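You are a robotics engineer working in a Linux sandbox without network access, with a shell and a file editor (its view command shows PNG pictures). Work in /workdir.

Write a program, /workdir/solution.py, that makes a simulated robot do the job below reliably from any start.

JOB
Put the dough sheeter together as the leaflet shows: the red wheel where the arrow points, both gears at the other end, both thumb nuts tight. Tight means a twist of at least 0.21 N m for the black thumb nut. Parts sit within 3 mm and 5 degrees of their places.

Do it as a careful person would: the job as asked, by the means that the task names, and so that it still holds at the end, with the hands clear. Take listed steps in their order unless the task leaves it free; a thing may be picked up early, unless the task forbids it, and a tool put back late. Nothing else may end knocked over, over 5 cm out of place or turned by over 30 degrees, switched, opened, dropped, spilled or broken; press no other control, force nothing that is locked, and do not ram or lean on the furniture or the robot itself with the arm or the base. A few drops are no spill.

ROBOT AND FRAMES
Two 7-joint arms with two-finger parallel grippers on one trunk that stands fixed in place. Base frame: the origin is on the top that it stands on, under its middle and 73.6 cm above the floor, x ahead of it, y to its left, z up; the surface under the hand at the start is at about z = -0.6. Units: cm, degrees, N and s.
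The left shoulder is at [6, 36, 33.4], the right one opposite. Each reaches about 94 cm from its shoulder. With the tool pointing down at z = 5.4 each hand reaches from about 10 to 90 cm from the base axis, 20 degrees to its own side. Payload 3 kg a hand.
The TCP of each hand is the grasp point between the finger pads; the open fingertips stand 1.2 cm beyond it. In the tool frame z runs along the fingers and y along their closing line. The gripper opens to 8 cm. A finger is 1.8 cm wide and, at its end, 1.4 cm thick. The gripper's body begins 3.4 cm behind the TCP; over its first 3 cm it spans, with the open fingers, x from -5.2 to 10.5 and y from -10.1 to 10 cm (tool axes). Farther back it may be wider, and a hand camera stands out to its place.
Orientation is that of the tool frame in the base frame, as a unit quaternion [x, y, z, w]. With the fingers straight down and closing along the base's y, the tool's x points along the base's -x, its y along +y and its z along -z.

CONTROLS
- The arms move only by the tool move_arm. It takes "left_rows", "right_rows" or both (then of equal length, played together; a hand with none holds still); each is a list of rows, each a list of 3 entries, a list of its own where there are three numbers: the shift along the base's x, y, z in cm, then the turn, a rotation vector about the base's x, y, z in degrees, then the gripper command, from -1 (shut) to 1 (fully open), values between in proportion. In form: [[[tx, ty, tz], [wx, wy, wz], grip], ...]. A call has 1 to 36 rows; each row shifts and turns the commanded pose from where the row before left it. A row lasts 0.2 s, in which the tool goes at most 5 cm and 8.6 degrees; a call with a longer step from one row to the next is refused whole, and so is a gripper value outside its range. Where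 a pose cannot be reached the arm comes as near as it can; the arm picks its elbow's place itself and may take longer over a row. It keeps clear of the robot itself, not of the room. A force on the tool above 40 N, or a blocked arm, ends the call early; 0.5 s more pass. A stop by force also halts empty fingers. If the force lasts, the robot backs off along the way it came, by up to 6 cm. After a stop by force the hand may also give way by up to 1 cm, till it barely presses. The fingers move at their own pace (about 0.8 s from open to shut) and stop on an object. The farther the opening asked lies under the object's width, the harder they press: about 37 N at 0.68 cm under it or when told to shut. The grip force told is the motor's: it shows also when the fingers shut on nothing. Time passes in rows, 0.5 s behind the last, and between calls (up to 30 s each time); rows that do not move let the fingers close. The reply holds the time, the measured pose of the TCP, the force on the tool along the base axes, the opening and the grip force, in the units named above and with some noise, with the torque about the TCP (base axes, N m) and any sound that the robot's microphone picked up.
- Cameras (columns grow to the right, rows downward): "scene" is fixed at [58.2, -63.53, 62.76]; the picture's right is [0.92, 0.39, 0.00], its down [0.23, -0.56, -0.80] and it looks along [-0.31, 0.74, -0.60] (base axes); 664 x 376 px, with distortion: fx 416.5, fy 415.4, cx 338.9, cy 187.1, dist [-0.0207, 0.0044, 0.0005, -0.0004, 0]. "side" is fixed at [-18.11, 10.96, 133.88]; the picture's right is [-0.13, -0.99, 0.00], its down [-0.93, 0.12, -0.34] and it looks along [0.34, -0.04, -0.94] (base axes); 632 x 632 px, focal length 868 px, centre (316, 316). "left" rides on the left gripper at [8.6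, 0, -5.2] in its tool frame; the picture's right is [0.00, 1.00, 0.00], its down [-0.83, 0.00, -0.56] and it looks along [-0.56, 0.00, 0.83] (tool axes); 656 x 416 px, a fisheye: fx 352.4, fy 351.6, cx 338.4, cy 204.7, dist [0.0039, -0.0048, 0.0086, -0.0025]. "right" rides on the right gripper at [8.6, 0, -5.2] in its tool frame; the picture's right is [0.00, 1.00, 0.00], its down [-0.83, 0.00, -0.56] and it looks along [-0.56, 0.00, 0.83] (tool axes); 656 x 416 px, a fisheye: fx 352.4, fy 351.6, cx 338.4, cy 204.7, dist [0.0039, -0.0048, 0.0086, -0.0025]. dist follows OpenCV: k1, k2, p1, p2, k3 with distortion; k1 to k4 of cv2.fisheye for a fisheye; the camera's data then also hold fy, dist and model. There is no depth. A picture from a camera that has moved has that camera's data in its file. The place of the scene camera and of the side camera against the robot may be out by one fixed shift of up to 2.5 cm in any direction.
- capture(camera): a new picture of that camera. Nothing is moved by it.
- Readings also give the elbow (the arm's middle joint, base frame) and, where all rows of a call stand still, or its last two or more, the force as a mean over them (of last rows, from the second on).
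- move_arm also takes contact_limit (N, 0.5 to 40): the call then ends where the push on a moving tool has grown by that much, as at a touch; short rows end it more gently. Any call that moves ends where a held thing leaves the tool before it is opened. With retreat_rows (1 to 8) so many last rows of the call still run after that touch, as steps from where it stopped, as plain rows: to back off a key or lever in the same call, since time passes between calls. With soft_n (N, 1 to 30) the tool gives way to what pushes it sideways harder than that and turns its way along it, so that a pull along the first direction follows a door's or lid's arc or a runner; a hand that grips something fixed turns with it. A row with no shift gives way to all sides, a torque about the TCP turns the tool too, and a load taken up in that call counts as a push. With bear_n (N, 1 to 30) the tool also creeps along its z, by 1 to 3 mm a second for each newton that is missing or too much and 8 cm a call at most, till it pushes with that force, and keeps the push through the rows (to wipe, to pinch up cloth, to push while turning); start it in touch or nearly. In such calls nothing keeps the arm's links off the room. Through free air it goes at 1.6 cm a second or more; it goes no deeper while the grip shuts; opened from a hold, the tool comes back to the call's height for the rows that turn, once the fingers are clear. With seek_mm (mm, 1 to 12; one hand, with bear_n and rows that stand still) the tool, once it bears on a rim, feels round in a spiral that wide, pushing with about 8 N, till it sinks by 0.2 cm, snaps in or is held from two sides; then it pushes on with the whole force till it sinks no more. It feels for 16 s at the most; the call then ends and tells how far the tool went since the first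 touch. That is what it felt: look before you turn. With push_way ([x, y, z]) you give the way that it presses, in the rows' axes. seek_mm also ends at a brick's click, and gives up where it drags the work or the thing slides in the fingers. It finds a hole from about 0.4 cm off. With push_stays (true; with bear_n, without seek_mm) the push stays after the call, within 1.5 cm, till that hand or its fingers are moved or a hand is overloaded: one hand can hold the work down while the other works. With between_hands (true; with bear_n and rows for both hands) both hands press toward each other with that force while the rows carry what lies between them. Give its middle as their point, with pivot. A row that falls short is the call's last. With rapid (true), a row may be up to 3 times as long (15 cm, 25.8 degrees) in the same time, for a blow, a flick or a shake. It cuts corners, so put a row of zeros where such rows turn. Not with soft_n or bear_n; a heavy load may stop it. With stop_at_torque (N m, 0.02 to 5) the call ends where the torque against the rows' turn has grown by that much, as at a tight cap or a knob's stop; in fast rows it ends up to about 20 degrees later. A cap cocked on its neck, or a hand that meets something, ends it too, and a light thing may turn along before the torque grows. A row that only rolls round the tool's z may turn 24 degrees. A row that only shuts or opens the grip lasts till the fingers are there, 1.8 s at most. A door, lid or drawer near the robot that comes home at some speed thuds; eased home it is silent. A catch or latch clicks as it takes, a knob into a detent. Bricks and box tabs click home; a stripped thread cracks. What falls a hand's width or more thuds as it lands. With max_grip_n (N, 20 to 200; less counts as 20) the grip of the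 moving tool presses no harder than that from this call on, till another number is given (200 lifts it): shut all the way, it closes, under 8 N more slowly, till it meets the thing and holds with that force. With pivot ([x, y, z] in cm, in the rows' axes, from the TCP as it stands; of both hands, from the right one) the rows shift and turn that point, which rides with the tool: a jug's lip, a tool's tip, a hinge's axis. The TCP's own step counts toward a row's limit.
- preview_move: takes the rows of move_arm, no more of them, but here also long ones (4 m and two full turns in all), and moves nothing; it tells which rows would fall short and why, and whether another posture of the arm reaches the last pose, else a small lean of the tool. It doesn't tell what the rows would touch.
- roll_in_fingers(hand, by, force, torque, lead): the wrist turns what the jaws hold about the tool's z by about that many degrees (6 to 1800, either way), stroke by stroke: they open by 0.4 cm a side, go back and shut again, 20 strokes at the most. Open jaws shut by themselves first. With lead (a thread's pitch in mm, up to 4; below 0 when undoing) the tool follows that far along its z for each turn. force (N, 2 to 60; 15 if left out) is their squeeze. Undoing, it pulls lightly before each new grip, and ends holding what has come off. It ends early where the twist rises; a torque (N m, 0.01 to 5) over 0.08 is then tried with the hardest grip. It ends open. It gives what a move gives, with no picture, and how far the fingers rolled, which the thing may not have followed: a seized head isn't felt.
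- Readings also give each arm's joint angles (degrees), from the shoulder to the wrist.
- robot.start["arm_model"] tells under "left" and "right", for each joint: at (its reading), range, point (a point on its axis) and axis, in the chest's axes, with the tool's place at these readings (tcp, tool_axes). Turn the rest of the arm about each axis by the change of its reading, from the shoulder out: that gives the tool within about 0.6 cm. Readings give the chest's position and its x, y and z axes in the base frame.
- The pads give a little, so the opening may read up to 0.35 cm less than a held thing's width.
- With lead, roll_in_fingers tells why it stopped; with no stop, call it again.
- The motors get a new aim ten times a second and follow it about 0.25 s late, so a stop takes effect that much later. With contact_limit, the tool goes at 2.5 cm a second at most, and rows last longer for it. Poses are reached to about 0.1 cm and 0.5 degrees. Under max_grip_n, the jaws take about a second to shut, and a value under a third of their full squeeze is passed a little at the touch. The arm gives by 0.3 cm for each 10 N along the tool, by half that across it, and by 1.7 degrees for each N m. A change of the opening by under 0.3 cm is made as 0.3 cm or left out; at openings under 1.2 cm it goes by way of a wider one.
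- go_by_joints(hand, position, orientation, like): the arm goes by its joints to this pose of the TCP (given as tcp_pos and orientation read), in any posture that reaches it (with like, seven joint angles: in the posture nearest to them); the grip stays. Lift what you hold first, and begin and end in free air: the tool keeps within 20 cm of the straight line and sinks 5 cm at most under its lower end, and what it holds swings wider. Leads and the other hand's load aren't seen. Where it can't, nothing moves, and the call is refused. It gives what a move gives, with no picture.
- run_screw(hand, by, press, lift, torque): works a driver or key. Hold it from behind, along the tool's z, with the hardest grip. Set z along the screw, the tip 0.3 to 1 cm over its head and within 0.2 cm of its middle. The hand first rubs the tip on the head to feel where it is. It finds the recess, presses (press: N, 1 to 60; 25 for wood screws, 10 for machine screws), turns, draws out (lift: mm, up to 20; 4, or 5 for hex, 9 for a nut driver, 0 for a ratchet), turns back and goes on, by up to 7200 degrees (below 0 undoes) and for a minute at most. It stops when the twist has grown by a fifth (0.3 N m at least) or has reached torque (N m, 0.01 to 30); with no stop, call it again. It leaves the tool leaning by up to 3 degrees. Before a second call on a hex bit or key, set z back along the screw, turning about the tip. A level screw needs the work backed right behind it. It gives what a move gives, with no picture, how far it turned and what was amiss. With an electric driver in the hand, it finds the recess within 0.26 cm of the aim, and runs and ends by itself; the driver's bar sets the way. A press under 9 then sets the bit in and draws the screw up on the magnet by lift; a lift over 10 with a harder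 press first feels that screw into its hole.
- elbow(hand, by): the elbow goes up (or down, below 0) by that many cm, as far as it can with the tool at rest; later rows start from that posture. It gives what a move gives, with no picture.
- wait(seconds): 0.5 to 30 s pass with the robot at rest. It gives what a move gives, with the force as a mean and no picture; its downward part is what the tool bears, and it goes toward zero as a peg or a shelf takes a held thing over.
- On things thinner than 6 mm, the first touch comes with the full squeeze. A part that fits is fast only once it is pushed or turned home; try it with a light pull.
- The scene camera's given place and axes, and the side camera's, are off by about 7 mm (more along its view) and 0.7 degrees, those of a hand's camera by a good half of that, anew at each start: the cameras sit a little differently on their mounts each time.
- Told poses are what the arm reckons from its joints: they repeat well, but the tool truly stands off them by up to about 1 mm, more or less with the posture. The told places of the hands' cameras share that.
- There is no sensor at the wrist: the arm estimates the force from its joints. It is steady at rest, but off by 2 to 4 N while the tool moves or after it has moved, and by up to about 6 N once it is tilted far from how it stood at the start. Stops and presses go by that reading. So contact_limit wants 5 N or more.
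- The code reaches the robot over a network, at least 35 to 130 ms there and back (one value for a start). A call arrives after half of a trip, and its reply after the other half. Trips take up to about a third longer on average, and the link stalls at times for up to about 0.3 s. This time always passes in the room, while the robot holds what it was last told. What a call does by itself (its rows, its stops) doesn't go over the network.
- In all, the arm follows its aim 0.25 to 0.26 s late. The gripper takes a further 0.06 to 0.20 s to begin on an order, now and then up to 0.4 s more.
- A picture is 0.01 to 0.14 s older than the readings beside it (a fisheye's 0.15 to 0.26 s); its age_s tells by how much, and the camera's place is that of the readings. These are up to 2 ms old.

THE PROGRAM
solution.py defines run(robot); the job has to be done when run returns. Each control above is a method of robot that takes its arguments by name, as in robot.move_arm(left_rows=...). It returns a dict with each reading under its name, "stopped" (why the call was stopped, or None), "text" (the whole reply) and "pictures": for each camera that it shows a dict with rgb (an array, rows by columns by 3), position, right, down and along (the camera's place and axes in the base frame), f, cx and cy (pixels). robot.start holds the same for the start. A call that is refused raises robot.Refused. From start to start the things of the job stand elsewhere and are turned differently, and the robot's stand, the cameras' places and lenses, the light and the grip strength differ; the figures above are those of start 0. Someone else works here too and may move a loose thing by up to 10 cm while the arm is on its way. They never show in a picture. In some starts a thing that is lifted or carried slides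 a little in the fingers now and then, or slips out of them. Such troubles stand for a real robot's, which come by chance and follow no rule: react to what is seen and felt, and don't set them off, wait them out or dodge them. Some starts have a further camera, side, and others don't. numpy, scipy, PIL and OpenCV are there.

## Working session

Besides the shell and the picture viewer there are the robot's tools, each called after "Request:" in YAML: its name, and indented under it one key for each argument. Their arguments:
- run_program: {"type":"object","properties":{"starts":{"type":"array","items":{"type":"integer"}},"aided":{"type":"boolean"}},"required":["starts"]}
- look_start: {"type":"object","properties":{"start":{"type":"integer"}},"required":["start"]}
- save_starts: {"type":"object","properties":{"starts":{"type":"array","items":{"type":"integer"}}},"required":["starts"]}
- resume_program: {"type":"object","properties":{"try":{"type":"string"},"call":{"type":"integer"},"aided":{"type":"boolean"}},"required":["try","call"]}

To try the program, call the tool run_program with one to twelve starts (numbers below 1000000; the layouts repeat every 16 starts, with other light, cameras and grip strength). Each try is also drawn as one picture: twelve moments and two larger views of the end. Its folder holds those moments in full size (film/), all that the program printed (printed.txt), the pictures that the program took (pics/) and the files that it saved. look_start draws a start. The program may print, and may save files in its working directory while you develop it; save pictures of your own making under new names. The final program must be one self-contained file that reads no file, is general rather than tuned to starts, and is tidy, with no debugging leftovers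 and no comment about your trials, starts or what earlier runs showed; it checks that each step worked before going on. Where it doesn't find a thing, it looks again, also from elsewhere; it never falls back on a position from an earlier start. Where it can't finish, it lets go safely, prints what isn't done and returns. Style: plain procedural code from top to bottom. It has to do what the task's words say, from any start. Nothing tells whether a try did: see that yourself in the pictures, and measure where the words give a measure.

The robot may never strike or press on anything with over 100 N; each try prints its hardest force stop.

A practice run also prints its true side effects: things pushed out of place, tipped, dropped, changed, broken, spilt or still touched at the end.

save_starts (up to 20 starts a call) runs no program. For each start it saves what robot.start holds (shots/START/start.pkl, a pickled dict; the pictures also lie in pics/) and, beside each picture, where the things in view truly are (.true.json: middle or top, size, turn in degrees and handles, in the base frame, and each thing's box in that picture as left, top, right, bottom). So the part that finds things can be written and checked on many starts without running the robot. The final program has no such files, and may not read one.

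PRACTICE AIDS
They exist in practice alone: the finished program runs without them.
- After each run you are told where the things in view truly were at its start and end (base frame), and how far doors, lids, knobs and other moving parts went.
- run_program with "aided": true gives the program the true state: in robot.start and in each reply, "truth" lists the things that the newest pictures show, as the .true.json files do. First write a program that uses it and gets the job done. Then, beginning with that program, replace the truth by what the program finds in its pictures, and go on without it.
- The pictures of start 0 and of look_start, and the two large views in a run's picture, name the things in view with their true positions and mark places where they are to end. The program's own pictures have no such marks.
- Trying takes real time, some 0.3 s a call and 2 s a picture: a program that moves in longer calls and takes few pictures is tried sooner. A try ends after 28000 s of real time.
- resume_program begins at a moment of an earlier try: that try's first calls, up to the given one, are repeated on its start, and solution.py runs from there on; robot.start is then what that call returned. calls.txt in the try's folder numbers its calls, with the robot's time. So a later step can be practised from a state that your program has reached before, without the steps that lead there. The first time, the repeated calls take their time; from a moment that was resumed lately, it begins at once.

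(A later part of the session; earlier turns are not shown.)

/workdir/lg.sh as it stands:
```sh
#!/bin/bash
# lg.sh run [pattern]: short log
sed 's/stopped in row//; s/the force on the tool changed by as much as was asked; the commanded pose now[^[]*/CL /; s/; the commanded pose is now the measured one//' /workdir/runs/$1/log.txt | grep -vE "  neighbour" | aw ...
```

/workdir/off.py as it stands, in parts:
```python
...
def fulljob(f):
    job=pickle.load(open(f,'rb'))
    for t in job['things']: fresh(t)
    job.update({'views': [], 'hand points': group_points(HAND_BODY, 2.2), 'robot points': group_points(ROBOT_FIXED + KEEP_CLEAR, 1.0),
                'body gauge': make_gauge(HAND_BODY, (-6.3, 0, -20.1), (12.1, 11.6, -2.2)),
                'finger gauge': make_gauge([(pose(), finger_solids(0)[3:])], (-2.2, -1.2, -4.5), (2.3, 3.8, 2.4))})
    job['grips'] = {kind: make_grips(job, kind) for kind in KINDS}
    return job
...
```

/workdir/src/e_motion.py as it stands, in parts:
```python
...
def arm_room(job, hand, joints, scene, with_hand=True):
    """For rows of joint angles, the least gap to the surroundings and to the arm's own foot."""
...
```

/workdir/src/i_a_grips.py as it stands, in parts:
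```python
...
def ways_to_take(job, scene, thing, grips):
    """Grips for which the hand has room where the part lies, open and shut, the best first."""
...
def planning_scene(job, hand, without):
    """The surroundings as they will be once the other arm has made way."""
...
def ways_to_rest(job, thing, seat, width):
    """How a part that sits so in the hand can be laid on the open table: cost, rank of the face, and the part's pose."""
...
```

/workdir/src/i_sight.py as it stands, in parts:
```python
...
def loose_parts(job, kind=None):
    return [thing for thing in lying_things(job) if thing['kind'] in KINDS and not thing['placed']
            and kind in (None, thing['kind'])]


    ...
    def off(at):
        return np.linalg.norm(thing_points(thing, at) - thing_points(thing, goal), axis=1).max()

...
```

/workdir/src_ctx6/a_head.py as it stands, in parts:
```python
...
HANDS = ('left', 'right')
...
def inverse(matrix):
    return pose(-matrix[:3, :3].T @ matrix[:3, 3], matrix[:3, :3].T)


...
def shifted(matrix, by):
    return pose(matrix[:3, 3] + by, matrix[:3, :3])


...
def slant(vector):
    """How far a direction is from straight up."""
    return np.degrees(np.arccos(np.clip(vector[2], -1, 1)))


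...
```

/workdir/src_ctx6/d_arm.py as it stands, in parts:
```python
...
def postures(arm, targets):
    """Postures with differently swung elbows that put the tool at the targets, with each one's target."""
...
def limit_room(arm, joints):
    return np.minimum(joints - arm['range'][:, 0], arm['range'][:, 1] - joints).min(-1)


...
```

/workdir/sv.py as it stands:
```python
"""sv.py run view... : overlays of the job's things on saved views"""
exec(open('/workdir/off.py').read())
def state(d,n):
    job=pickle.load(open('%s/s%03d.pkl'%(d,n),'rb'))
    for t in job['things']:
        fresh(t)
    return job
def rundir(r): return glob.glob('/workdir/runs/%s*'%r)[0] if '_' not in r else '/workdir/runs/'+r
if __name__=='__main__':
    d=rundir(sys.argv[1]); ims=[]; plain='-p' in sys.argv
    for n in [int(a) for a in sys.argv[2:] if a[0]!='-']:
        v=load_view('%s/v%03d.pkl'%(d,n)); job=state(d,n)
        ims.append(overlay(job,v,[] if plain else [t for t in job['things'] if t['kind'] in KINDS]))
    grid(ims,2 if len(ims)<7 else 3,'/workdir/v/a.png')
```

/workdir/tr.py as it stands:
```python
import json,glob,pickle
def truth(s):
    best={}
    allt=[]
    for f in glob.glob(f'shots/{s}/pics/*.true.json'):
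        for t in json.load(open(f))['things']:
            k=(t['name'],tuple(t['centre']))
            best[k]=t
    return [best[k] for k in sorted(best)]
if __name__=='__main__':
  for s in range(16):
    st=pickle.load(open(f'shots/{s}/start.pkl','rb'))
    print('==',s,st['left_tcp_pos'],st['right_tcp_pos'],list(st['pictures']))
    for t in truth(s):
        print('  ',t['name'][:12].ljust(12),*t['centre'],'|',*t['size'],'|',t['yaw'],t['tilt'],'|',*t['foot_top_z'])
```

Request:
run_program:
  starts: [1,2,3,4,13,15,11,7,14,0]

```text
start 1: the program ran to its end; ended at 1450 s after 675 calls; force stops 0; side effects: none; picture: runs/021_start1/film.png
truly, at the start (base frame, cm): wheel roller middle [27.0, -20.5, 2.8], turned 173.0 degrees; plain roller middle [29.5, -40.4, 4.7], turned -120.0 degrees; brass block middle [38.8, 31.6, 2.0], turned -149.0 degrees; brass block middle [24.7, 19.0, 2.0], turned -36.0 degrees; brass block middle [17.1, -5.7, 1.0], turned 6.0 degrees; brass block middle [14.2, 3.9, 1.0], turned -116.0 degrees; green bridge middle [35.4, 19.0, 3.0], turned 62.0 degrees; white feed plate middle [58.3, 20.7, 1.1], turned 78.0 degrees; white feed plate middle [43.2, -36.3, 1.1], turned -124.0 degrees; black thumb nut middle [28.6, 26.3, 1.6], turned 77.0 degrees; black thumb nut middle [49.4, -0.1, 0.7], turned 170.0 degrees; leaflet middle [62.7, -11.5, 13.4], turned -92.0 degrees; sheeter parts board middle [29.1, 21.9, 0.8], turned -103.0 degrees
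truly, at the end (base frame, cm): wheel roller middle [35.5, -10.0, 5.2], turned -93.0 degrees; plain roller middle [35.6, -7.9, 9.2], turned -93.0 degrees; brass block middle [35.2, -15.5, 11.2], turned -93.0 degrees; brass block middle [35.9, -1.7, 11.2], turned -93.0 degrees; brass block middle [35.9, -1.7, 7.2], turned 87.0 degrees; brass block middle [35.2, -15.5, 7.2], turned 87.0 degrees; green bridge middle [35.6, -8.6, 13.7], turned -93.0 degrees; white feed plate middle [41.2, -8.9, 7.6], turned -93.0 degrees; white feed plate middle [29.8, -8.3, 7.6], turned -93.0 degrees; black thumb nut middle [37.1, -15.6, 13.8], turned 158.0 degrees; black thumb nut middle [33.9, -1.7, 13.8], turned -77.0 degrees
The block slipped out of the fingers; looking for it.
The dough sheeter is put together.

start 2: the program ran to its end; ended at 1622 s after 719 calls; force stops 0; side effects: none; picture: runs/021_start2/film.png
truly, at the start (base frame, cm): wheel roller middle [22.1, -14.5, 3.0], turned -13.0 degrees; plain roller middle [30.1, -32.9, 4.5], turned -68.0 degrees; brass block middle [36.7, 6.8, 0.7], turned -147.0 degrees; brass block middle [22.5, 4.6, 0.7], turned 124.0 degrees; brass block middle [22.8, -0.2, 0.7], turned 0.0 degrees; brass block middle [37.6, -2.3, 1.5], turned -106.0 degrees; green bridge middle [15.0, 7.6, 1.0], turned 88.0 degrees; white feed plate middle [56.3, 20.8, 0.8], turned 134.0 degrees; white feed plate middle [53.9, -38.7, 0.8], turned 17.0 degrees; black thumb nut middle [46.7, 20.5, 0.4], turned 154.0 degrees; black thumb nut middle [46.8, 7.6, 0.4], turned -91.0 degrees; roller rest middle [26.1, -35.2, 2.1], turned -68.0 degrees; leaflet middle [63.1, -6.5, 13.0], turned -90.0 degrees
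truly, at the end (base frame, cm): wheel roller middle [35.2, -7.8, 5.1], turned -90.0 degrees; plain roller middle [35.3, -5.8, 9.2], turned -90.0 degrees; brass block middle [35.2, 0.6, 11.3], turned 90.0 degrees; brass block middle [35.2, 0.7, 7.2], turned -90.0 degrees; brass block middle [35.2, -13.7, 11.3], turned 90.0 degrees; brass block middle [35.2, -13.6, 7.2], turned -90.0 degrees; green bridge middle [35.3, -6.5, 13.9], turned 90.0 degrees; white feed plate middle [29.3, -6.5, 7.6], turned -90.0 degrees; white feed plate middle [41.2, -6.5, 7.6], turned 90.0 degrees; black thumb nut middle [37.3, -13.7, 14.0], turned -143.0 degrees; black thumb nut middle [33.2, 0.7, 14.0], turned -50.0 degrees
The dough sheeter is put together.

start 3: the program ran to its end; ended at 1299 s after 576 calls; force stops 0; side effects: none; picture: runs/021_start3/film.png
truly, at the start (base frame, cm): wheel roller middle [17.8, -2.8, 2.7], turned 122.0 degrees; plain roller middle [33.5, -28.6, 4.6], turned -106.0 degrees; brass block middle [16.0, 26.2, 0.8], turned -115.0 degrees; brass block middle [6.8, 15.2, 0.8], turned 108.0 degrees; brass block middle [39.9, 28.2, 1.7], turned 139.0 degrees; brass block middle [28.8, 48.0, 0.8], turned 49.0 degrees; green bridge middle [40.6, 16.5, 2.0], turned -180.0 degrees; white feed plate middle [54.1, 29.1, 0.9], turned 108.0 degrees; white feed plate middle [47.8, -27.5, 0.9], turned -37.0 degrees; black thumb nut middle [35.9, 38.2, 1.4], turned 156.0 degrees; black thumb nut middle [29.9, 30.4, 1.4], turned -41.0 degrees; leaflet middle [62.6, 1.2, 12.4], turned -90.0 degrees; sheeter parts board middle [32.3, 27.9, 0.5], turned -92.0 degrees
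truly, at the end (base frame, cm): wheel roller middle [34.8, -0.2, 5.2], turned -90.0 degrees; plain roller middle [34.8, 1.9, 9.5], turned -90.0 degrees; brass block middle [34.7, 8.6, 11.6], turned -90.0 degrees; brass block middle [34.7, -6.2, 7.4], turned 90.0 degrees; brass block middle [34.7, 8.5, 7.4], turned -91.0 degrees; brass block middle [34.7, -6.2, 11.6], turned 90.0 degrees; green bridge middle [34.7, 1.3, 14.3], turned -90.0 degrees; white feed plate middle [40.9, 1.2, 7.8], turned -89.0 degrees; white feed plate middle [28.7, 1.3, 7.8], turned 90.0 degrees; black thumb nut middle [36.8, -6.1, 14.4], turned 55.0 degrees; black thumb nut middle [32.6, 8.5, 14.4], turned -105.0 degrees
The dough sheeter is put together.

start 4: the program ran to its end; ended at 1637 s after 792 calls; force stops 0; side effects: none; picture: runs/021_start4/film.png
truly, at the start (base frame, cm): wheel roller middle [32.7, -41.1, 2.2], turned 149.0 degrees; plain roller middle [36.7, -24.9, 4.2], turned -58.0 degrees; brass block middle [29.1, 6.5, 1.2], turned 15.0 degrees; brass block middle [15.1, 3.0, 0.4], turned 5.0 degrees; brass block middle [45.8, 12.1, 0.4], turned -26.0 degrees; brass block middle [35.6, -0.7, 1.2], turned 168.0 degrees; green bridge middle [37.6, 25.2, 2.4], turned -85.0 degrees; white feed plate middle [47.6, 27.6, 0.5], turned 98.0 degrees; white feed plate middle [59.4, -29.9, 0.5], turned -42.0 degrees; black thumb nut middle [12.3, 24.7, 0.1], turned 15.0 degrees; black thumb nut middle [19.2, -8.8, 0.1], turned -115.0 degrees; leaflet middle [63.0, 0.7, 12.2], turned -84.0 degrees; roller rest middle [33.2, -27.9, 1.8], turned -58.0 degrees
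truly, at the end (base frame, cm): wheel roller middle [36.1, -2.9, 4.7], turned -85.0 degrees; plain roller middle [36.0, -0.8, 8.9], turned -85.0 degrees; brass block middle [35.4, 5.6, 11.0], turned -86.0 degrees; brass block middle [36.6, -8.7, 6.8], turned 95.0 degrees; brass block middle [35.4, 5.6, 6.8], turned 95.0 degrees; brass block middle [36.6, -8.7, 11.0], turned -86.0 degrees; green bridge middle [36.0, -1.5, 13.5], turned -86.0 degrees; white feed plate middle [47.6, 27.6, 0.5], turned 98.0 degrees; white feed plate middle [59.4, -29.9, 0.5], turned -42.0 degrees; black thumb nut middle [13.9, 30.2, 0.1], turned 16.0 degrees; black thumb nut middle [33.4, 5.4, 13.7], turned 13.0 degrees
Stopped: the thumb nut could not be fitted.
Not done: thumb nut, feed plate, feed plate.

start 13: the program ran to its end; ended at 1395 s after 625 calls; force stops 0; side effects: none; picture: runs/021_start13/film.png
truly, at the start (base frame, cm): wheel roller middle [47.7, -8.5, 2.3], turned 86.0 degrees; plain roller middle [36.7, -25.4, 4.1], turned -103.0 degrees; brass block middle [31.0, 24.4, 1.6], turned -167.0 degrees; brass block middle [48.3, 4.8, 0.6], turned -80.0 degrees; brass block middle [19.6, 2.0, 0.6], turned 69.0 degrees; brass block middle [57.3, 29.8, 0.6], turned -121.0 degrees; green bridge middle [42.5, 24.4, 2.7], turned -75.0 degrees; white feed plate middle [17.0, 45.0, 0.7], turned -50.0 degrees; white feed plate middle [20.6, -7.1, 0.7], turned 127.0 degrees; black thumb nut middle [45.2, 42.8, 0.2], turned -151.0 degrees; black thumb nut middle [27.1, 31.3, 1.3], turned 32.0 degrees; leaflet middle [62.5, 0.1, 13.0], turned -92.0 degrees; sheeter parts board middle [34.5, 27.1, 0.5], turned -90.0 degrees; roller rest middle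 [32.5, -25.1, 1.9], turned -103.0 degrees
truly, at the end (base frame, cm): wheel roller middle [34.6, -0.2, 4.7], turned -92.0 degrees; plain roller middle [34.7, 1.7, 8.5], turned -92.0 degrees; brass block middle [34.9, 7.8, 10.5], turned 88.0 degrees; brass block middle [34.9, 7.8, 6.6], turned -92.0 degrees; brass block middle [34.4, -5.7, 6.6], turned 88.0 degrees; brass block middle [34.5, -5.7, 10.5], turned -92.0 degrees; green bridge middle [34.8, 1.0, 12.9], turned -92.0 degrees; white feed plate middle [17.0, 45.0, 0.7], turned -50.0 degrees; white feed plate middle [29.1, 1.3, 7.0], turned 88.0 degrees; black thumb nut middle [36.3, -5.7, 13.0], turned -58.0 degrees; black thumb nut middle [33.0, 7.8, 13.0], turned 86.0 degrees
Stopped: the feed plate could not be fitted.
Not done: feed plate.

start 15: the program ran to its end; ended at 1349 s after 585 calls; force stops 0; side effects: none; picture: runs/021_start15/film.png
truly, at the start (base frame, cm): wheel roller middle [35.1, -28.5, 4.5], turned -65.0 degrees; plain roller middle [42.7, -22.6, 4.5], turned -65.0 degrees; brass block middle [29.6, 49.9, 0.8], turned -13.0 degrees; brass block middle [35.0, 2.1, 1.4], turned -25.0 degrees; brass block middle [19.7, 15.8, 0.6], turned -153.0 degrees; brass block middle [46.6, 5.2, 0.6], turned 75.0 degrees; green bridge middle [32.7, 27.3, 2.3], turned -107.0 degrees; white feed plate middle [52.4, 38.9, 0.7], turned 160.0 degrees; white feed plate middle [13.2, -12.3, 0.7], turned 77.0 degrees; black thumb nut middle [37.7, 43.1, 1.1], turned 52.0 degrees; black thumb nut middle [26.7, 32.5, 1.1], turned 77.0 degrees; leaflet middle [60.7, 6.6, 12.2], turned -88.0 degrees; sheeter parts board middle [29.1, 36.3, 0.3], turned -103.0 degrees
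truly, at the end (base frame, cm): wheel roller middle [33.0, 4.2, 5.1], turned -88.0 degrees; plain roller middle [32.9, 6.4, 9.5], turned -88.0 degrees; brass block middle [32.6, 13.2, 11.7], turned 91.0 degrees; brass block middle [33.1, -1.8, 11.7], turned -88.0 degrees; brass block middle [32.6, 13.2, 7.3], turned 92.0 degrees; brass block middle [33.1, -1.9, 7.3], turned -88.0 degrees; green bridge middle [32.9, 5.6, 14.4], turned 92.0 degrees; white feed plate middle [39.1, 5.8, 7.8], turned 92.0 degrees; white feed plate middle [26.7, 5.5, 7.8], turned 92.0 degrees; black thumb nut middle [35.3, -1.8, 14.6], turned 65.0 degrees; black thumb nut middle [30.5, 13.1, 14.6], turned 119.0 degrees
The dough sheeter is put together.

start 11: the program ran to its end; ended at 1426 s after 673 calls; force stops 0; side effects: none; picture: runs/021_start11/film.png
truly, at the start (base frame, cm): wheel roller middle [5.1, -17.8, 3.2], turned 153.0 degrees; plain roller middle [22.2, -16.6, 4.7], turned -74.0 degrees; brass block middle [20.7, 29.8, 1.0], turned -11.0 degrees; brass block middle [20.9, 41.0, 1.0], turned 61.0 degrees; brass block middle [19.8, 9.3, 1.0], turned -23.0 degrees; brass block middle [14.6, 14.0, 1.0], turned 16.0 degrees; green bridge middle [44.8, 12.4, 2.1], turned -62.0 degrees; white feed plate middle [55.6, 27.9, 1.1], turned 11.0 degrees; white feed plate middle [48.9, -4.5, 1.1], turned 84.0 degrees; black thumb nut middle [42.4, 33.2, 1.7], turned -18.0 degrees; black thumb nut middle [27.4, 21.9, 1.6], turned 164.0 degrees; leaflet middle [63.4, 0.1, 13.2], turned -93.0 degrees; sheeter parts board middle [35.9, 30.2, 0.8], turned -94.0 degrees
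truly, at the end (base frame, cm): wheel roller middle [35.5, 0.1, 5.3], turned -93.0 degrees; plain roller middle [35.7, 2.2, 9.4], turned -93.0 degrees; brass block middle [35.3, -5.5, 11.4], turned 87.0 degrees; brass block middle [35.9, 8.6, 11.4], turned 87.0 degrees; brass block middle [35.9, 8.6, 7.3], turned -93.0 degrees; brass block middle [35.2, -5.6, 7.3], turned -93.0 degrees; green bridge middle [35.6, 1.5, 14.0], turned -93.0 degrees; white feed plate middle [41.5, 1.2, 7.7], turned -92.0 degrees; white feed plate middle [29.7, 1.8, 7.7], turned 87.0 degrees; black thumb nut middle [37.3, -5.7, 14.1], turned -93.0 degrees; black thumb nut middle [33.9, 8.6, 14.1], turned 85.0 degrees
The dough sheeter is put together.

start 7: the program ran to its end; ended at 1365 s after 631 calls; force stops 1, the hardest at 40 N; side effects: none; picture: runs/021_start7/film.png
truly, at the start (base frame, cm): wheel roller middle [18.1, -8.5, 2.6], turned 177.0 degrees; plain roller middle [38.7, -17.3, 4.5], turned -63.0 degrees; brass block middle [6.6, 19.9, 0.8], turned -138.0 degrees; brass block middle [43.3, 9.1, 0.8], turned -110.0 degrees; brass block middle [36.3, 33.7, 1.9], turned 145.0 degrees; brass block middle [21.9, 33.3, 1.9], turned 53.0 degrees; green bridge middle [48.1, 39.5, 1.1], turned 174.0 degrees; white feed plate middle [13.8, 8.3, 0.9], turned -104.0 degrees; white feed plate middle [44.7, 0.1, 0.9], turned -77.0 degrees; black thumb nut middle [28.5, 40.8, 1.6], turned -23.0 degrees; black thumb nut middle [28.5, 27.4, 1.6], turned 121.0 degrees; leaflet middle [58.2, 14.6, 13.1], turned -85.0 degrees
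truly, at the end (base frame, cm): wheel roller middle [31.6, 1.9, 5.1], turned -85.0 degrees; plain roller middle [31.4, 3.9, 9.2], turned -85.0 degrees; brass block middle [32.0, -3.8, 7.1], turned 95.0 degrees; brass block middle [30.8, 10.2, 7.1], turned -85.0 degrees; brass block middle [30.8, 10.1, 11.2], turned 96.0 degrees; brass block middle [32.1, -3.8, 11.2], turned -84.0 degrees; green bridge middle [31.5, 3.2, 13.7], turned 95.0 degrees; white feed plate middle [25.6, 2.6, 7.5], turned 96.0 degrees; white feed plate middle [37.2, 3.6, 7.5], turned 95.0 degrees; black thumb nut middle [34.0, -3.6, 13.9], turned 94.0 degrees; black thumb nut middle [28.8, 9.9, 13.9], turned -15.0 degrees
The dough sheeter is put together.

start 14: the program ran to its end; ended at 1345 s after 610 calls; force stops 0; side effects: none; picture: runs/021_start14/film.png
truly, at the start (base frame, cm): wheel roller middle [16.9, -5.9, 2.1], turned -120.0 degrees; plain roller middle [29.7, -15.8, 4.1], turned -110.0 degrees; brass block middle [21.8, 25.9, 0.4], turned -87.0 degrees; brass block middle [19.3, 19.7, 0.4], turned -30.0 degrees; brass block middle [10.7, 21.2, 0.4], turned 18.0 degrees; brass block middle [46.4, 17.7, 0.4], turned 110.0 degrees; green bridge middle [39.8, 45.6, 2.4], turned -65.0 degrees; white feed plate middle [54.3, 46.0, 0.5], turned -18.0 degrees; white feed plate middle [41.7, -15.2, 0.5], turned -90.0 degrees; black thumb nut middle [33.0, 56.7, 0.4], turned 79.0 degrees; black thumb nut middle [35.5, 35.9, 1.0], turned -81.0 degrees; leaflet middle [61.2, 15.1, 12.0], turned -87.0 degrees; sheeter parts board middle [31.6, 42.9, 0.2], turned -69.0 degrees
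truly, at the end (base frame, cm): wheel roller middle [33.4, 12.2, 4.7], turned -87.0 degrees; plain roller middle [33.4, 14.2, 8.8], turned -87.0 degrees; brass block middle [33.0, 20.6, 6.7], turned 93.0 degrees; brass block middle [33.0, 20.6, 10.8], turned 93.0 degrees; brass block middle [33.8, 6.5, 10.8], turned 93.0 degrees; brass block middle [33.8, 6.5, 6.7], turned 93.0 degrees; green bridge middle [33.4, 13.5, 13.4], turned -87.0 degrees; white feed plate middle [39.3, 13.9, 7.1], turned -87.0 degrees; white feed plate middle [27.5, 13.2, 7.1], turned -87.0 degrees; black thumb nut middle [35.8, 6.7, 13.5], turned -147.0 degrees; black thumb nut middle [31.0, 20.5, 13.5], turned -46.0 degrees
The nut slipped out of the fingers; looking for it.
The dough sheeter is put together.

start 0: the program ran to its end; ended at 1674 s after 748 calls; force stops 0; side effects: none; picture: runs/021_start0/film.png
truly, at the start (base frame, cm): wheel roller middle [13.4, -9.2, 2.4], turned 93.0 degrees; plain roller middle [33.8, -24.1, 4.4], turned -96.0 degrees; brass block middle [41.0, 18.8, 1.6], turned 91.0 degrees; brass block middle [27.7, 6.9, 1.3], turned -144.0 degrees; brass block middle [18.6, 8.8, 0.5], turned 43.0 degrees; brass block middle [35.3, -3.7, 1.3], turned 33.0 degrees; green bridge middle [39.4, 32.2, 2.7], turned 90.0 degrees; white feed plate middle [46.4, -2.6, 0.6], turned 83.0 degrees; white feed plate middle [44.2, -19.1, 0.6], turned -78.0 degrees; black thumb nut middle [3.6, 21.1, 0.2], turned 140.0 degrees; black thumb nut middle [28.9, 19.2, 1.2], turned -11.0 degrees; leaflet middle [60.9, -2.7, 12.3], turned -91.0 degrees; sheeter parts board middle [33.7, 29.1, 0.4], turned -82.0 degrees
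truly, at the end (base frame, cm): wheel roller middle [33.1, -1.0, 5.0], turned -91.0 degrees; plain roller middle [33.1, 1.1, 9.2], turned -91.0 degrees; brass block middle [33.2, 7.7, 7.1], turned 89.0 degrees; brass block middle [32.9, -6.9, 11.3], turned 89.0 degrees; brass block middle [32.9, -6.9, 7.1], turned 89.0 degrees; brass block middle [33.2, 7.7, 11.3], turned 89.0 degrees; green bridge middle [33.1, 0.4, 13.9], turned 89.0 degrees; white feed plate middle [27.0, 0.5, 7.5], turned 88.0 degrees; white feed plate middle [39.1, 0.4, 7.5], turned -91.0 degrees; black thumb nut middle [35.0, -6.9, 14.1], turned 141.0 degrees; black thumb nut middle [31.1, 7.7, 14.1], turned -58.0 degrees
The dough sheeter is put together.
```

```bash
cd /workdir; ./lg.sh 021_start4 . 200 | grep -vE "arrow|lifted|frame v|push|bear" | sed -n '/step 8 /,$p' | head -60; echo; ./lg.sh 021_start13 . 200 | sed -n '/step 10 /,$p' | head -30; grep -h "checkpoint 1 " runs/021*/log.txt; grep -h "refused\|no route" runs/021*/log.txt | cut -c1-200 | head -30; grep -h "  ! " runs/021_start7/log.txt | cut -c1-250
```

```text
[1105  122] == checkpoint 14 step 8 clock 1016.9 MB 311
[1133  126] inspect nut ['v125', 'v126', 'v127'] 0 [ -0.2  -64.11   1.49] [-0.45 -0.08  1.19] [-0.7  -0.34 -0.63]
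[1148  129] candidate nut [ -3.58 -46.33   1.86] 0.3 53
[1148  129] candidate nut [  8.46 -65.24   0.47] 0.26 81
[1153  131] refused right [-120.97  -59.55  -22.11  153.45   15.61  104.66    2.38] [-130.84  -95.     -1.32  148.5    16.93  132.31   19.86] it found no way there; nothing moved
[1154  131] refused right [-125.9   -77.28  -11.71  150.98   16.27  118.48   11.12] [-130.84  -95.     -1.32  148.5    16.93  132.31   19.86] it found no way there; nothing moved
[1191  140] candidate nut [ 36.24 -12.17   1.97] 0.36 87
[1191  140] candidate nut [12.36 42.35  0.55] 0.3 30
[1191  140] candidate nut [ 9.56 44.37  0.79] 0.3 88
[1191  140] candidate nut [ -3.7  -25.1    0.45] 0.29 52
[1191  140] candidate nut [69.57 33.74  1.62] 0.27 52
[1222  142] candidate nut [ 37.05 -12.24   1.41] 0.34 43
[1223  143] candidate nut [ 37.06 -12.23   1.41] 0.34 43
[1227  147] candidate nut [34.48 -3.19  6.45] 0.39 44
[1232  152] candidate nut [31.1  -4.71  8.19] 0.31 137
[1232  152] candidate nut [32.29 -6.78  8.04] 0.29 91
[1232  152] candidate nut [38.18  4.64  9.22] 0.26 89
[1236  156] candidate nut [38.12  0.97 11.06] 0.3 38
[1236  156] candidate nut [33.35  2.08 10.09] 0.28 94
[1236  156] candidate nut [32.64 -0.85 11.39] 0.27 140
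[1256  177] candidate nut [ 36.25 -12.17   1.38] 0.3 87
[1256  177] candidate nut [ -3.51 -24.97  -0.04] 0.26 10
[1256  177] candidate nut [ 14.74 -27.73   0.38] 0.25 50
[1256  177] candidate nut [ 12.61 -30.91   0.56] 0.25 54
[1269  177] == checkpoint 15 step 8 clock 1186.8 MB 343
[1286  178] inspect nut ['v152', 'v153', 'v154'] 0.31 [ 36.33 -12.37   2.41] [ 0.08 -0.2   1.03] [-0.29 -0.54  0.79]
[1298  179] candidate nut [ 35.86 -12.04   1.42] 0.15 39
[1334  189] candidate nut [12.09 24.8  -0.11] 0.45 2
[1334  189] candidate nut [ -0.13 -59.89   1.18] 0.34 18
[1334  189] candidate nut [  0.   -61.69   1.16] 0.31 18
[1334  189] candidate nut [69.79 40.36  0.46] 0.3 25
[1334  189] candidate nut [ 11.01 -29.52   0.57] 0.26 135
[1334  189] candidate nut [ -2.6  -65.13   1.4 ] 0.25 20
[1338  189] == checkpoint 16 step 8 clock 1266.9 MB 343
[1350  191] inspect nut ['v171', 'v172'] 0.59 [12.24 24.67  0.05] [ 0.15 -0.12  0.16] [-0. -0.  1.]
[1361  201] cramped 1.34 0.7 0.58 [ 93.2 -29.1   0.1  -0.2   0.1   1.6   5.6]
[1361  201] cramped 1.33 0.6 0.64 [ 95.  -29.8   0.2  -0.2   0.    1.7   7.8]
[1361  201] plan nut right shift -1.3 tilt 29 [ 0.11 -0.92  1.35] 5.6 12.0 0
[1371  202] still there v173 0.54 1.0 [0.12 0.15 0.  ] 0.0
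[1376  202] still there v174 0.17 1.0 [-0.01  0.35  0.  ] 0.0
[1376  202] take right False [1.46 0.03 2.6 ]
[1379  202] == checkpoint 17 step 8 clock 1314.7 MB 343
[1395  205] inspect nut ['v175', 'v176', 'v177'] 0.24 [13.05 25.62  0.8 ] [0.7  0.8  0.76] [ 0.03 -0.7   0.71]
[1421  213] candidate nut [15.32 30.91  0.66] 0.29 84
[1421  213] candidate nut [ 1.74 25.83  0.94] 0.28 60
[1421  213] candidate nut [15.79 42.96  0.68] 0.27 45
[1421  213] candidate nut [11.33 25.6   1.57] 0.26 57
[1421  213] candidate nut [-0.11 25.74  1.66] 0.26 59
[1455  224] candidate nut [ 36.04 -12.11   1.42] 0.24 96
[1455  224] candidate nut [13.5  30.34  0.23] 0.3 36
[1455  224] candidate nut [ -2.   -63.04   2.72] 0.29 139
[1455  224] candidate nut [ 1.74 25.83  0.94] 0.27 61
[1455  224] candidate nut [ 11.57 -29.77   0.37] 0.26 46
[1455  224] candidate nut [  9.6  -27.88   0.45] 0.26 46
[1483  226] candidate nut [ 37.01 -12.23   1.39] 0.24 43
[1485  229] candidate nut [ 37.01 -12.23   1.39] 0.24 43
[1489  232] candidate nut [34.48 -3.3   6.43] 0.36 44
[1492  236] candidate nut [34.36 -0.43  6.61] 0.41 140
[1492  236] candidate nut [33.47 -3.52  7.54] 0.37 141
[1492  236] candidate nut [34.68 -5.26  6.41] 0.32 43

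[1269   84] == checkpoint 15 step 10 clock 1215.3 MB 322
[1280   85] inspect plate ['v140', 'v141'] 0.6 [17.03 45.04 -0.4 ] [-0.06 -0.02  0.01] [0. 0. 1.]
[1282   87] no plan plate
[1284   87] == checkpoint 16 step 10 clock 1234.9 MB 322
[1290   87] inspect plate ['v142', 'v143'] 0.61 [17.08 45.01 -0.34] [ 0.05 -0.03  0.06] [ 0. -0.  1.]
[1292   90] no plan plate
[1294   90] == checkpoint 17 step 10 clock 1247.1 MB 322
[1300   90] inspect plate ['v144', 'v145'] 0.68 [17.05 45.05 -0.42] [-0.02  0.04 -0.08] [0. 0. 1.]
[1302   92] no plan plate
[1304   92] == checkpoint 18 step 10 clock 1259.3 MB 322
[1310   93] inspect plate ['v146', 'v147'] 0.63 [17.07 45.02 -0.4 ] [ 0.02 -0.03  0.02] [ 0. -0.  1.]
[1312   95] no plan plate
[1313   95] == checkpoint 19 step 10 clock 1270.8 MB 322
[1320   95] inspect plate ['v148', 'v149'] 0.62 [17.08 45.01 -0.37] [ 0.01 -0.01  0.03] [0. 0. 1.]
[1322   97] no plan plate
[1323   97] == checkpoint 20 step 10 clock 1283.2 MB 322
[1329   98] inspect plate ['v150', 'v151'] 0.68 [17.09 45.07 -0.45] [ 0.    0.06 -0.09] [ 0. -0.  1.]
[1331  100] no plan plate
[1333  100] == checkpoint 21 step 10 clock 1294.5 MB 322
[1339  100] inspect plate ['v152', 'v153'] 0.68 [17.08 45.04 -0.44] [-0.01 -0.03  0.01] [ 0. -0.  1.]
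[1341  102] no plan plate
[1342  102] == checkpoint 22 step 10 clock 1306.8 MB 322
[1348  103] inspect plate ['v154', 'v155'] 0.66 [17.06 45.03 -0.43] [-0.03 -0.01  0.01] [ 0. -0.  1.]
[1351  105] no plan plate
[1352  105] == checkpoint 23 step 10 clock 1318.3 MB 322
[1359  106] inspect plate ['v156', 'v157'] 0.66 [17.08 45.01 -0.38] [ 0.02 -0.02  0.05] [ 0. -0.  1.]
[1362  108] no plan plate
[1363  108] == checkpoint 24 step 10 clock 1330.8 MB 322
[1369  109] inspect plate ['v158', 'v159'] 0.65 [17.06 45.09 -0.47] [-0.02  0.08 -0.09] [ 0. -0.  1.]
[1372  111] no plan plate
[ 216   36] == checkpoint 1 step 0 clock 111.0 MB 310
[ 269   48] == checkpoint 1 step 0 clock 128.5 MB 324
[ 237   42] == checkpoint 1 step 0 clock 118.4 MB 330
[ 263   50] == checkpoint 1 step 0 clock 114.5 MB 322
[ 199   40] == checkpoint 1 step 0 clock 107.4 MB 309
[ 188   35] == checkpoint 1 step 0 clock 100.3 MB 311
[ 195   31] == checkpoint 1 step 0 clock 106.4 MB 309
[ 236   40] == checkpoint 1 step 0 clock 127.8 MB 321
[ 260   53] == checkpoint 1 step 0 clock 111.7 MB 311
[ 261   43] == checkpoint 1 step 0 clock 138.5 MB 324
[ 570   70] refused left [ 70.2  35.1   0.4  92.2 -13.   38.9 -65.4] [56.68 35.42 20.   94.95 -2.87 37.73 68.97] it found no way there; nothing moved
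[ 572   70] refused left [63.44 35.26 10.2  93.57 -7.93 38.31  1.78] [56.68 35.42 20.   94.95 -2.87 37.73 68.97] it found no way there; nothing moved
[ 573   70] refused left [60.06 35.34 15.1  94.26 -5.4  38.02 35.37] [56.68 35.42 20.   94.95 -2.87 37.73 68.97] it found no way there; nothing moved
[ 573   70] refused left [58.37 35.38 17.55 94.6  -4.13 37.87 52.17] [56.68 35.42 20.   94.95 -2.87 37.73 68.97] it found no way there; nothing moved
[ 576   61] refused right [  2.25  44.34  76.93 132.9  -71.27  23.89  20.4 ] [  -6.67   28.25   60.    119.13   -1.08   66.07 -128.26] it found no way there; nothing moved
[ 438   94] refused right [   7.69  -23.97   46.31  141.2    11.65   63.07 -205.  ] [-12.12  20.08  79.8  147.65 -41.16  67.42 -58.02] it found no way there; nothing moved
[1153  131] refused right [-120.97  -59.55  -22.11  153.45   15.61  104.66    2.38] [-130.84  -95.     -1.32  148.5    16.93  132.31   19.86] it found no way there; nothing moved
[1154  131] refused right [-125.9   -77.28  -11.71  150.98   16.27  118.48   11.12] [-130.84  -95.     -1.32  148.5    16.93  132.31   19.86] it found no way there; nothing moved
[ 719   70]   ! start_thread glide right stopped in row 10 (right hand): the force on the tool changed by as much as was asked; the commanded pose now  [28.78  9.94 15.88] off [0.05 0.03 0.35] 0.2 F [0.5, 0.5, 0.5] w 2.77
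[ 830   70]   ! put_in run_down right the force on the tool passed its limit at 40 N (the readings are from after the stop); the commanded pose is n [28.75  9.91 14.43] off [0. 0. 0.] 0.0 F [-1.6, 1.1, -1.1] w 4.45
[ 913   71]   ! put_in run_down right the twist at the wrist rose to the torque asked for [28.72  9.94 14.67] off [0. 0. 0.] 0.0 F [1.1, 0.2, -1.1] w 4.37
[1026   77]   ! start_thread glide right stopped in row 11 (right hand): the force on the tool changed by as much as was asked; the commanded pose now  [34.01 -3.62 15.39] off [-0.03  0.04  0.2 ] 0.4 F [-1.3, 0.0, -0.5] w 2.75
[1222   77]   ! put_in run_down right the twist at the wrist rose to the torque asked for [34.03 -3.63 14.63] off [0. 0. 0.] 0.0 F [1.6, 0.3, -2.2] w 4.37
```

View /workdir/runs/021_start13/film.png

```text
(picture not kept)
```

```bash
cd /workdir && export OMP_NUM_THREADS=1 && cat > t34.py <<'E'
exec(open('/workdir/off.py').read())
job=fulljob('runs/021_start13/c16.pkl'); thing=loose_parts(job)[0]
print(job['arms']['left']['range'].T, job['bounds'])
for hand in HANDS:
    scene=planning_scene(job,hand,[thing]); arm=job['arms'][hand]; n=0
    for way in ways_to_take(job,scene,thing,job['grips']['plate']):
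        tool=way['tool']; out=[]
        for h in (0,7.5):
            J,_=postures(arm,[shifted(tool,Z*h)])
            if len(J):
                r=np.minimum(arm_room(job,hand,J,scene,False),limit_room(arm,J)/3); out.append((len(J),r.max().round(1),J[r.argmax()].round(0)))
            else: out.append(None)
        n+=1
        if any(out): print(hand,round(slant(-tool[:3,2])),tool[:3,3],tool[:3,2],len(ways_to_rest(job,thing,inverse(way['grip']['tool']),way['grip']['width'])),out)
    print(hand,n)
E
python3 t34.py | cut -c1-260 | awk 'NR%2==1' | head -50
```

```text
[[-164.  -99. -164.    6. -164.  -33. -209.]
 [ 1.   -0.03  0.   74.  ]
 [-0.03 -1.    0.   59.5 ]]
left 20 [21.68 42.48  1.91] [-0.26 -0.22 -0.94] 1 [(1, np.float64(-7.4), array([-120.,   34.,   60.,  173.,  -75.,   37., -121.])), None]
left 30 [19.89 41.01  1.84] [-0.38 -0.32 -0.87] 1 [(1, np.float64(-9.2), array([-120.,   40.,   60.,  172.,  -67.,   47., -126.])), None]
left 30 [21.15 42.05  1.84] [-0.38 -0.32 -0.87] 1 [(3, np.float64(0.7), array([  27.,   15.,  -40.,  172.,   44.,   33., -199.])), None]
left 30 [19.26 40.48  1.84] [-0.38 -0.32 -0.87] 1 [(1, np.float64(-9.4), array([-122.,   41.,   60.,  172.,  -70.,   48., -125.])), None]
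left 30 [21.79 42.57  1.84] [-0.38 -0.32 -0.87] 1 [(6, np.float64(1.0), array([  26.,   16.,  -40.,  171.,   42.,   33., -199.])), (2, np.float64(0.2), array([ -89.,  -37.,   80.,  173.,   51.,   65., -206.]))]
left 40 [21.25 42.13  1.75] [-0.49 -0.41 -0.77] 1 [(7, np.float64(3.5), array([ 54.,  42., -60., 163.,  61.,  64., -34.])), (11, np.float64(1.5), array([-98., -21.,  80., 169.,  34.,  62., -16.]))]
left 40 [21.88 42.66  1.75] [-0.49 -0.41 -0.77] 1 [(7, np.float64(4.2), array([ 52.,  42., -60., 161.,  60.,  65., -34.])), (11, np.float64(1.9), array([-100.,  -19.,   80.,  168.,   30.,   61.,  -13.]))]
left 43
right 0 [20.81 41.76  1.61] [-0. -0. -1.] 1 [(10, np.float64(-2.4), array([  56.,   96.,   80.,   38.,  -86.,   79., -125.])), (10, np.float64(-2.0), array([  52.,   89.,   80.,   46.,  -82.,   84., -122.]))]
right 0 [21.44 42.29  1.61] [-0. -0. -1.] 1 [(10, np.float64(-3.2), array([  64.,   97.,   80.,   25.,  -84.,   80., -131.])), (10, np.float64(-1.6), array([  55.,   89.,   80.,   40.,  -82.,   84., -125.]))]
```

```bash
cd /workdir && export OMP_NUM_THREADS=1 && python3 sv.py 021_start4 173 174 175 177 179 180 -p
```

```text
(no output)
```

View /workdir/v/a.png

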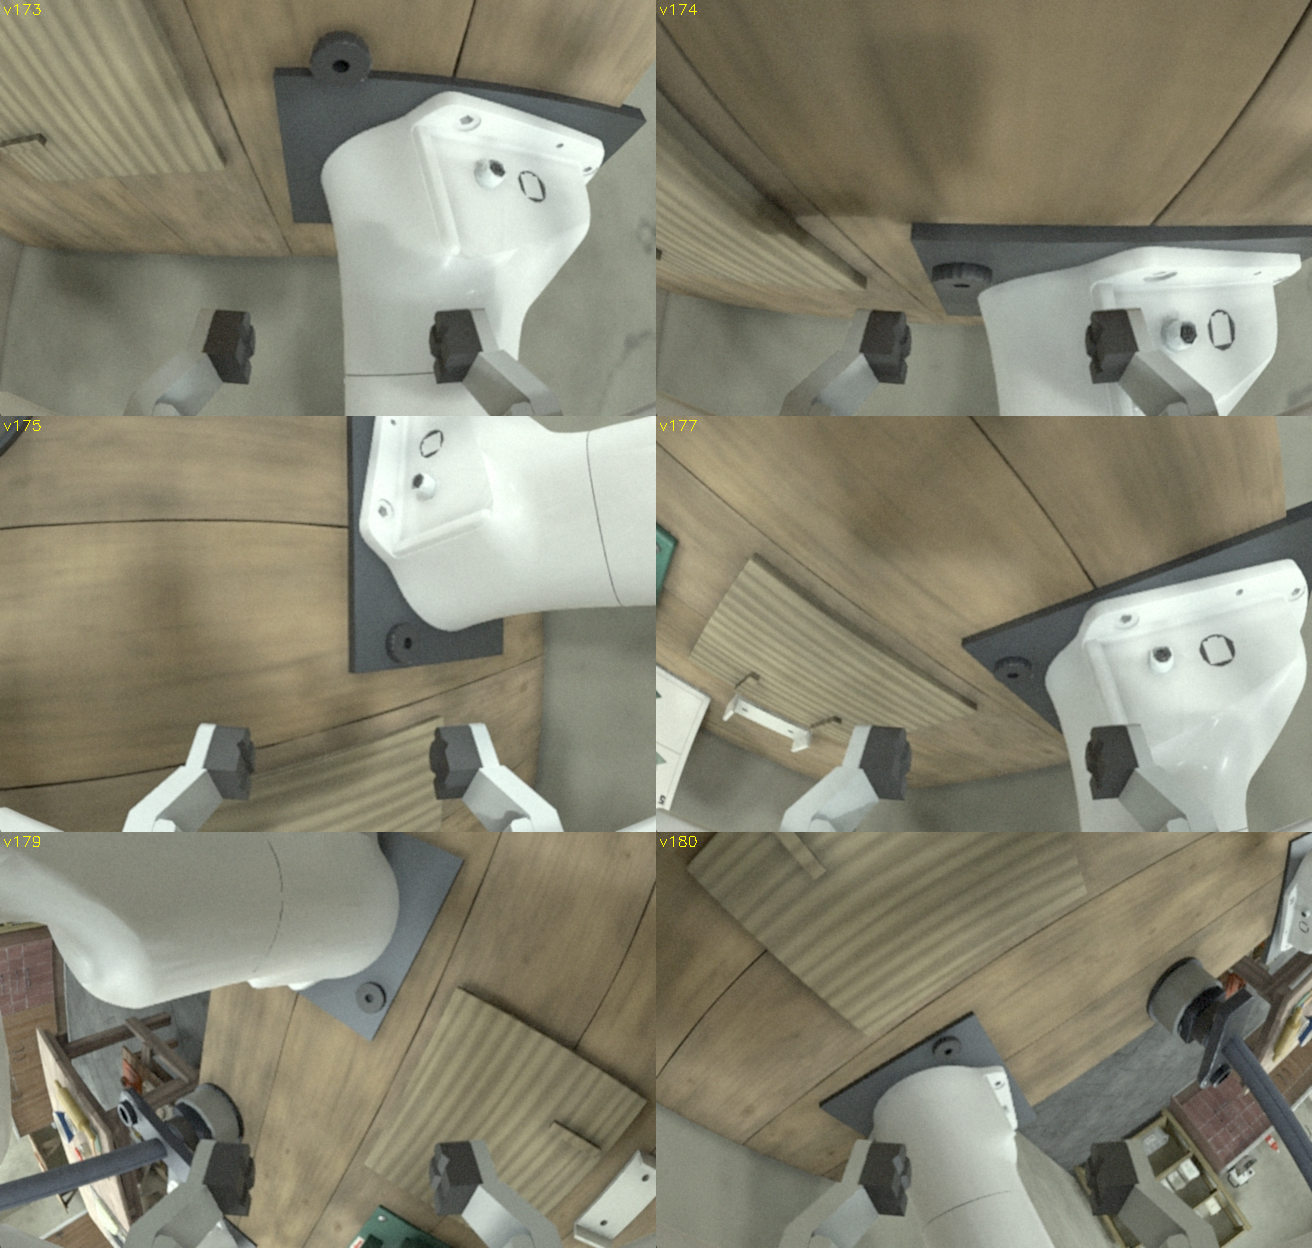

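```bash
cd /workdir && ls && wc -l src/*.py dbg.py && cat build.sh
```

```text
__pycache__
build.sh
cal0.pkl
dbg.py
dev.py
e1.py
e2.py
e3.py
ed.py
fake.py
frames.pkl
kin.py
lg.sh
lib0.py
mont.py
off.py
pics
pk.py
rooms.pkl
rs.py
runs
shots
solution.py
src
src_ctx4
src_ctx5
src_ctx6
start0
sv.py
t1.py
t10.py
t11.py
t12.py
t13.py
t14.py
t15.py
t16.py
t17.py
t18.py
t19.py
t2.py
t20.py
t21.py
t22.py
t23.py
t24.py
t25.py
t26.py
t27.py
t28.py
t29.py
t3.py
t30.py
t31.py
t32.py
t33.py
t34.py
t4.py
t5.py
t6.py
t7.py
t8.py
t9.py
t_survey.py
test_go.py
tr.py
v
x_clear.py
x_guard.py
x_nut.py
x_nut2.py
x_nut3.py
    79 src/a_head.py
   115 src/b_models.py
   218 src/c_edges.py
   102 src/d_arm.py
   328 src/e_motion.py
   222 src/f_find.py
   137 src/g_room.py
    99 src/h_parts.py
   423 src/i_a_grips.py
   186 src/i_sight.py
   379 src/j_work.py
   109 src/k_run.py
    93 dbg.py
  2490 total
#!/bin/bash
# build.sh [extra files]: src/*.py + dbg.py + extras -> solution.py
cd /workdir; cat src/*.py dbg.py "$@" > solution.py; python3 -m py_compile solution.py && echo built $(wc -l < solution.py)
```

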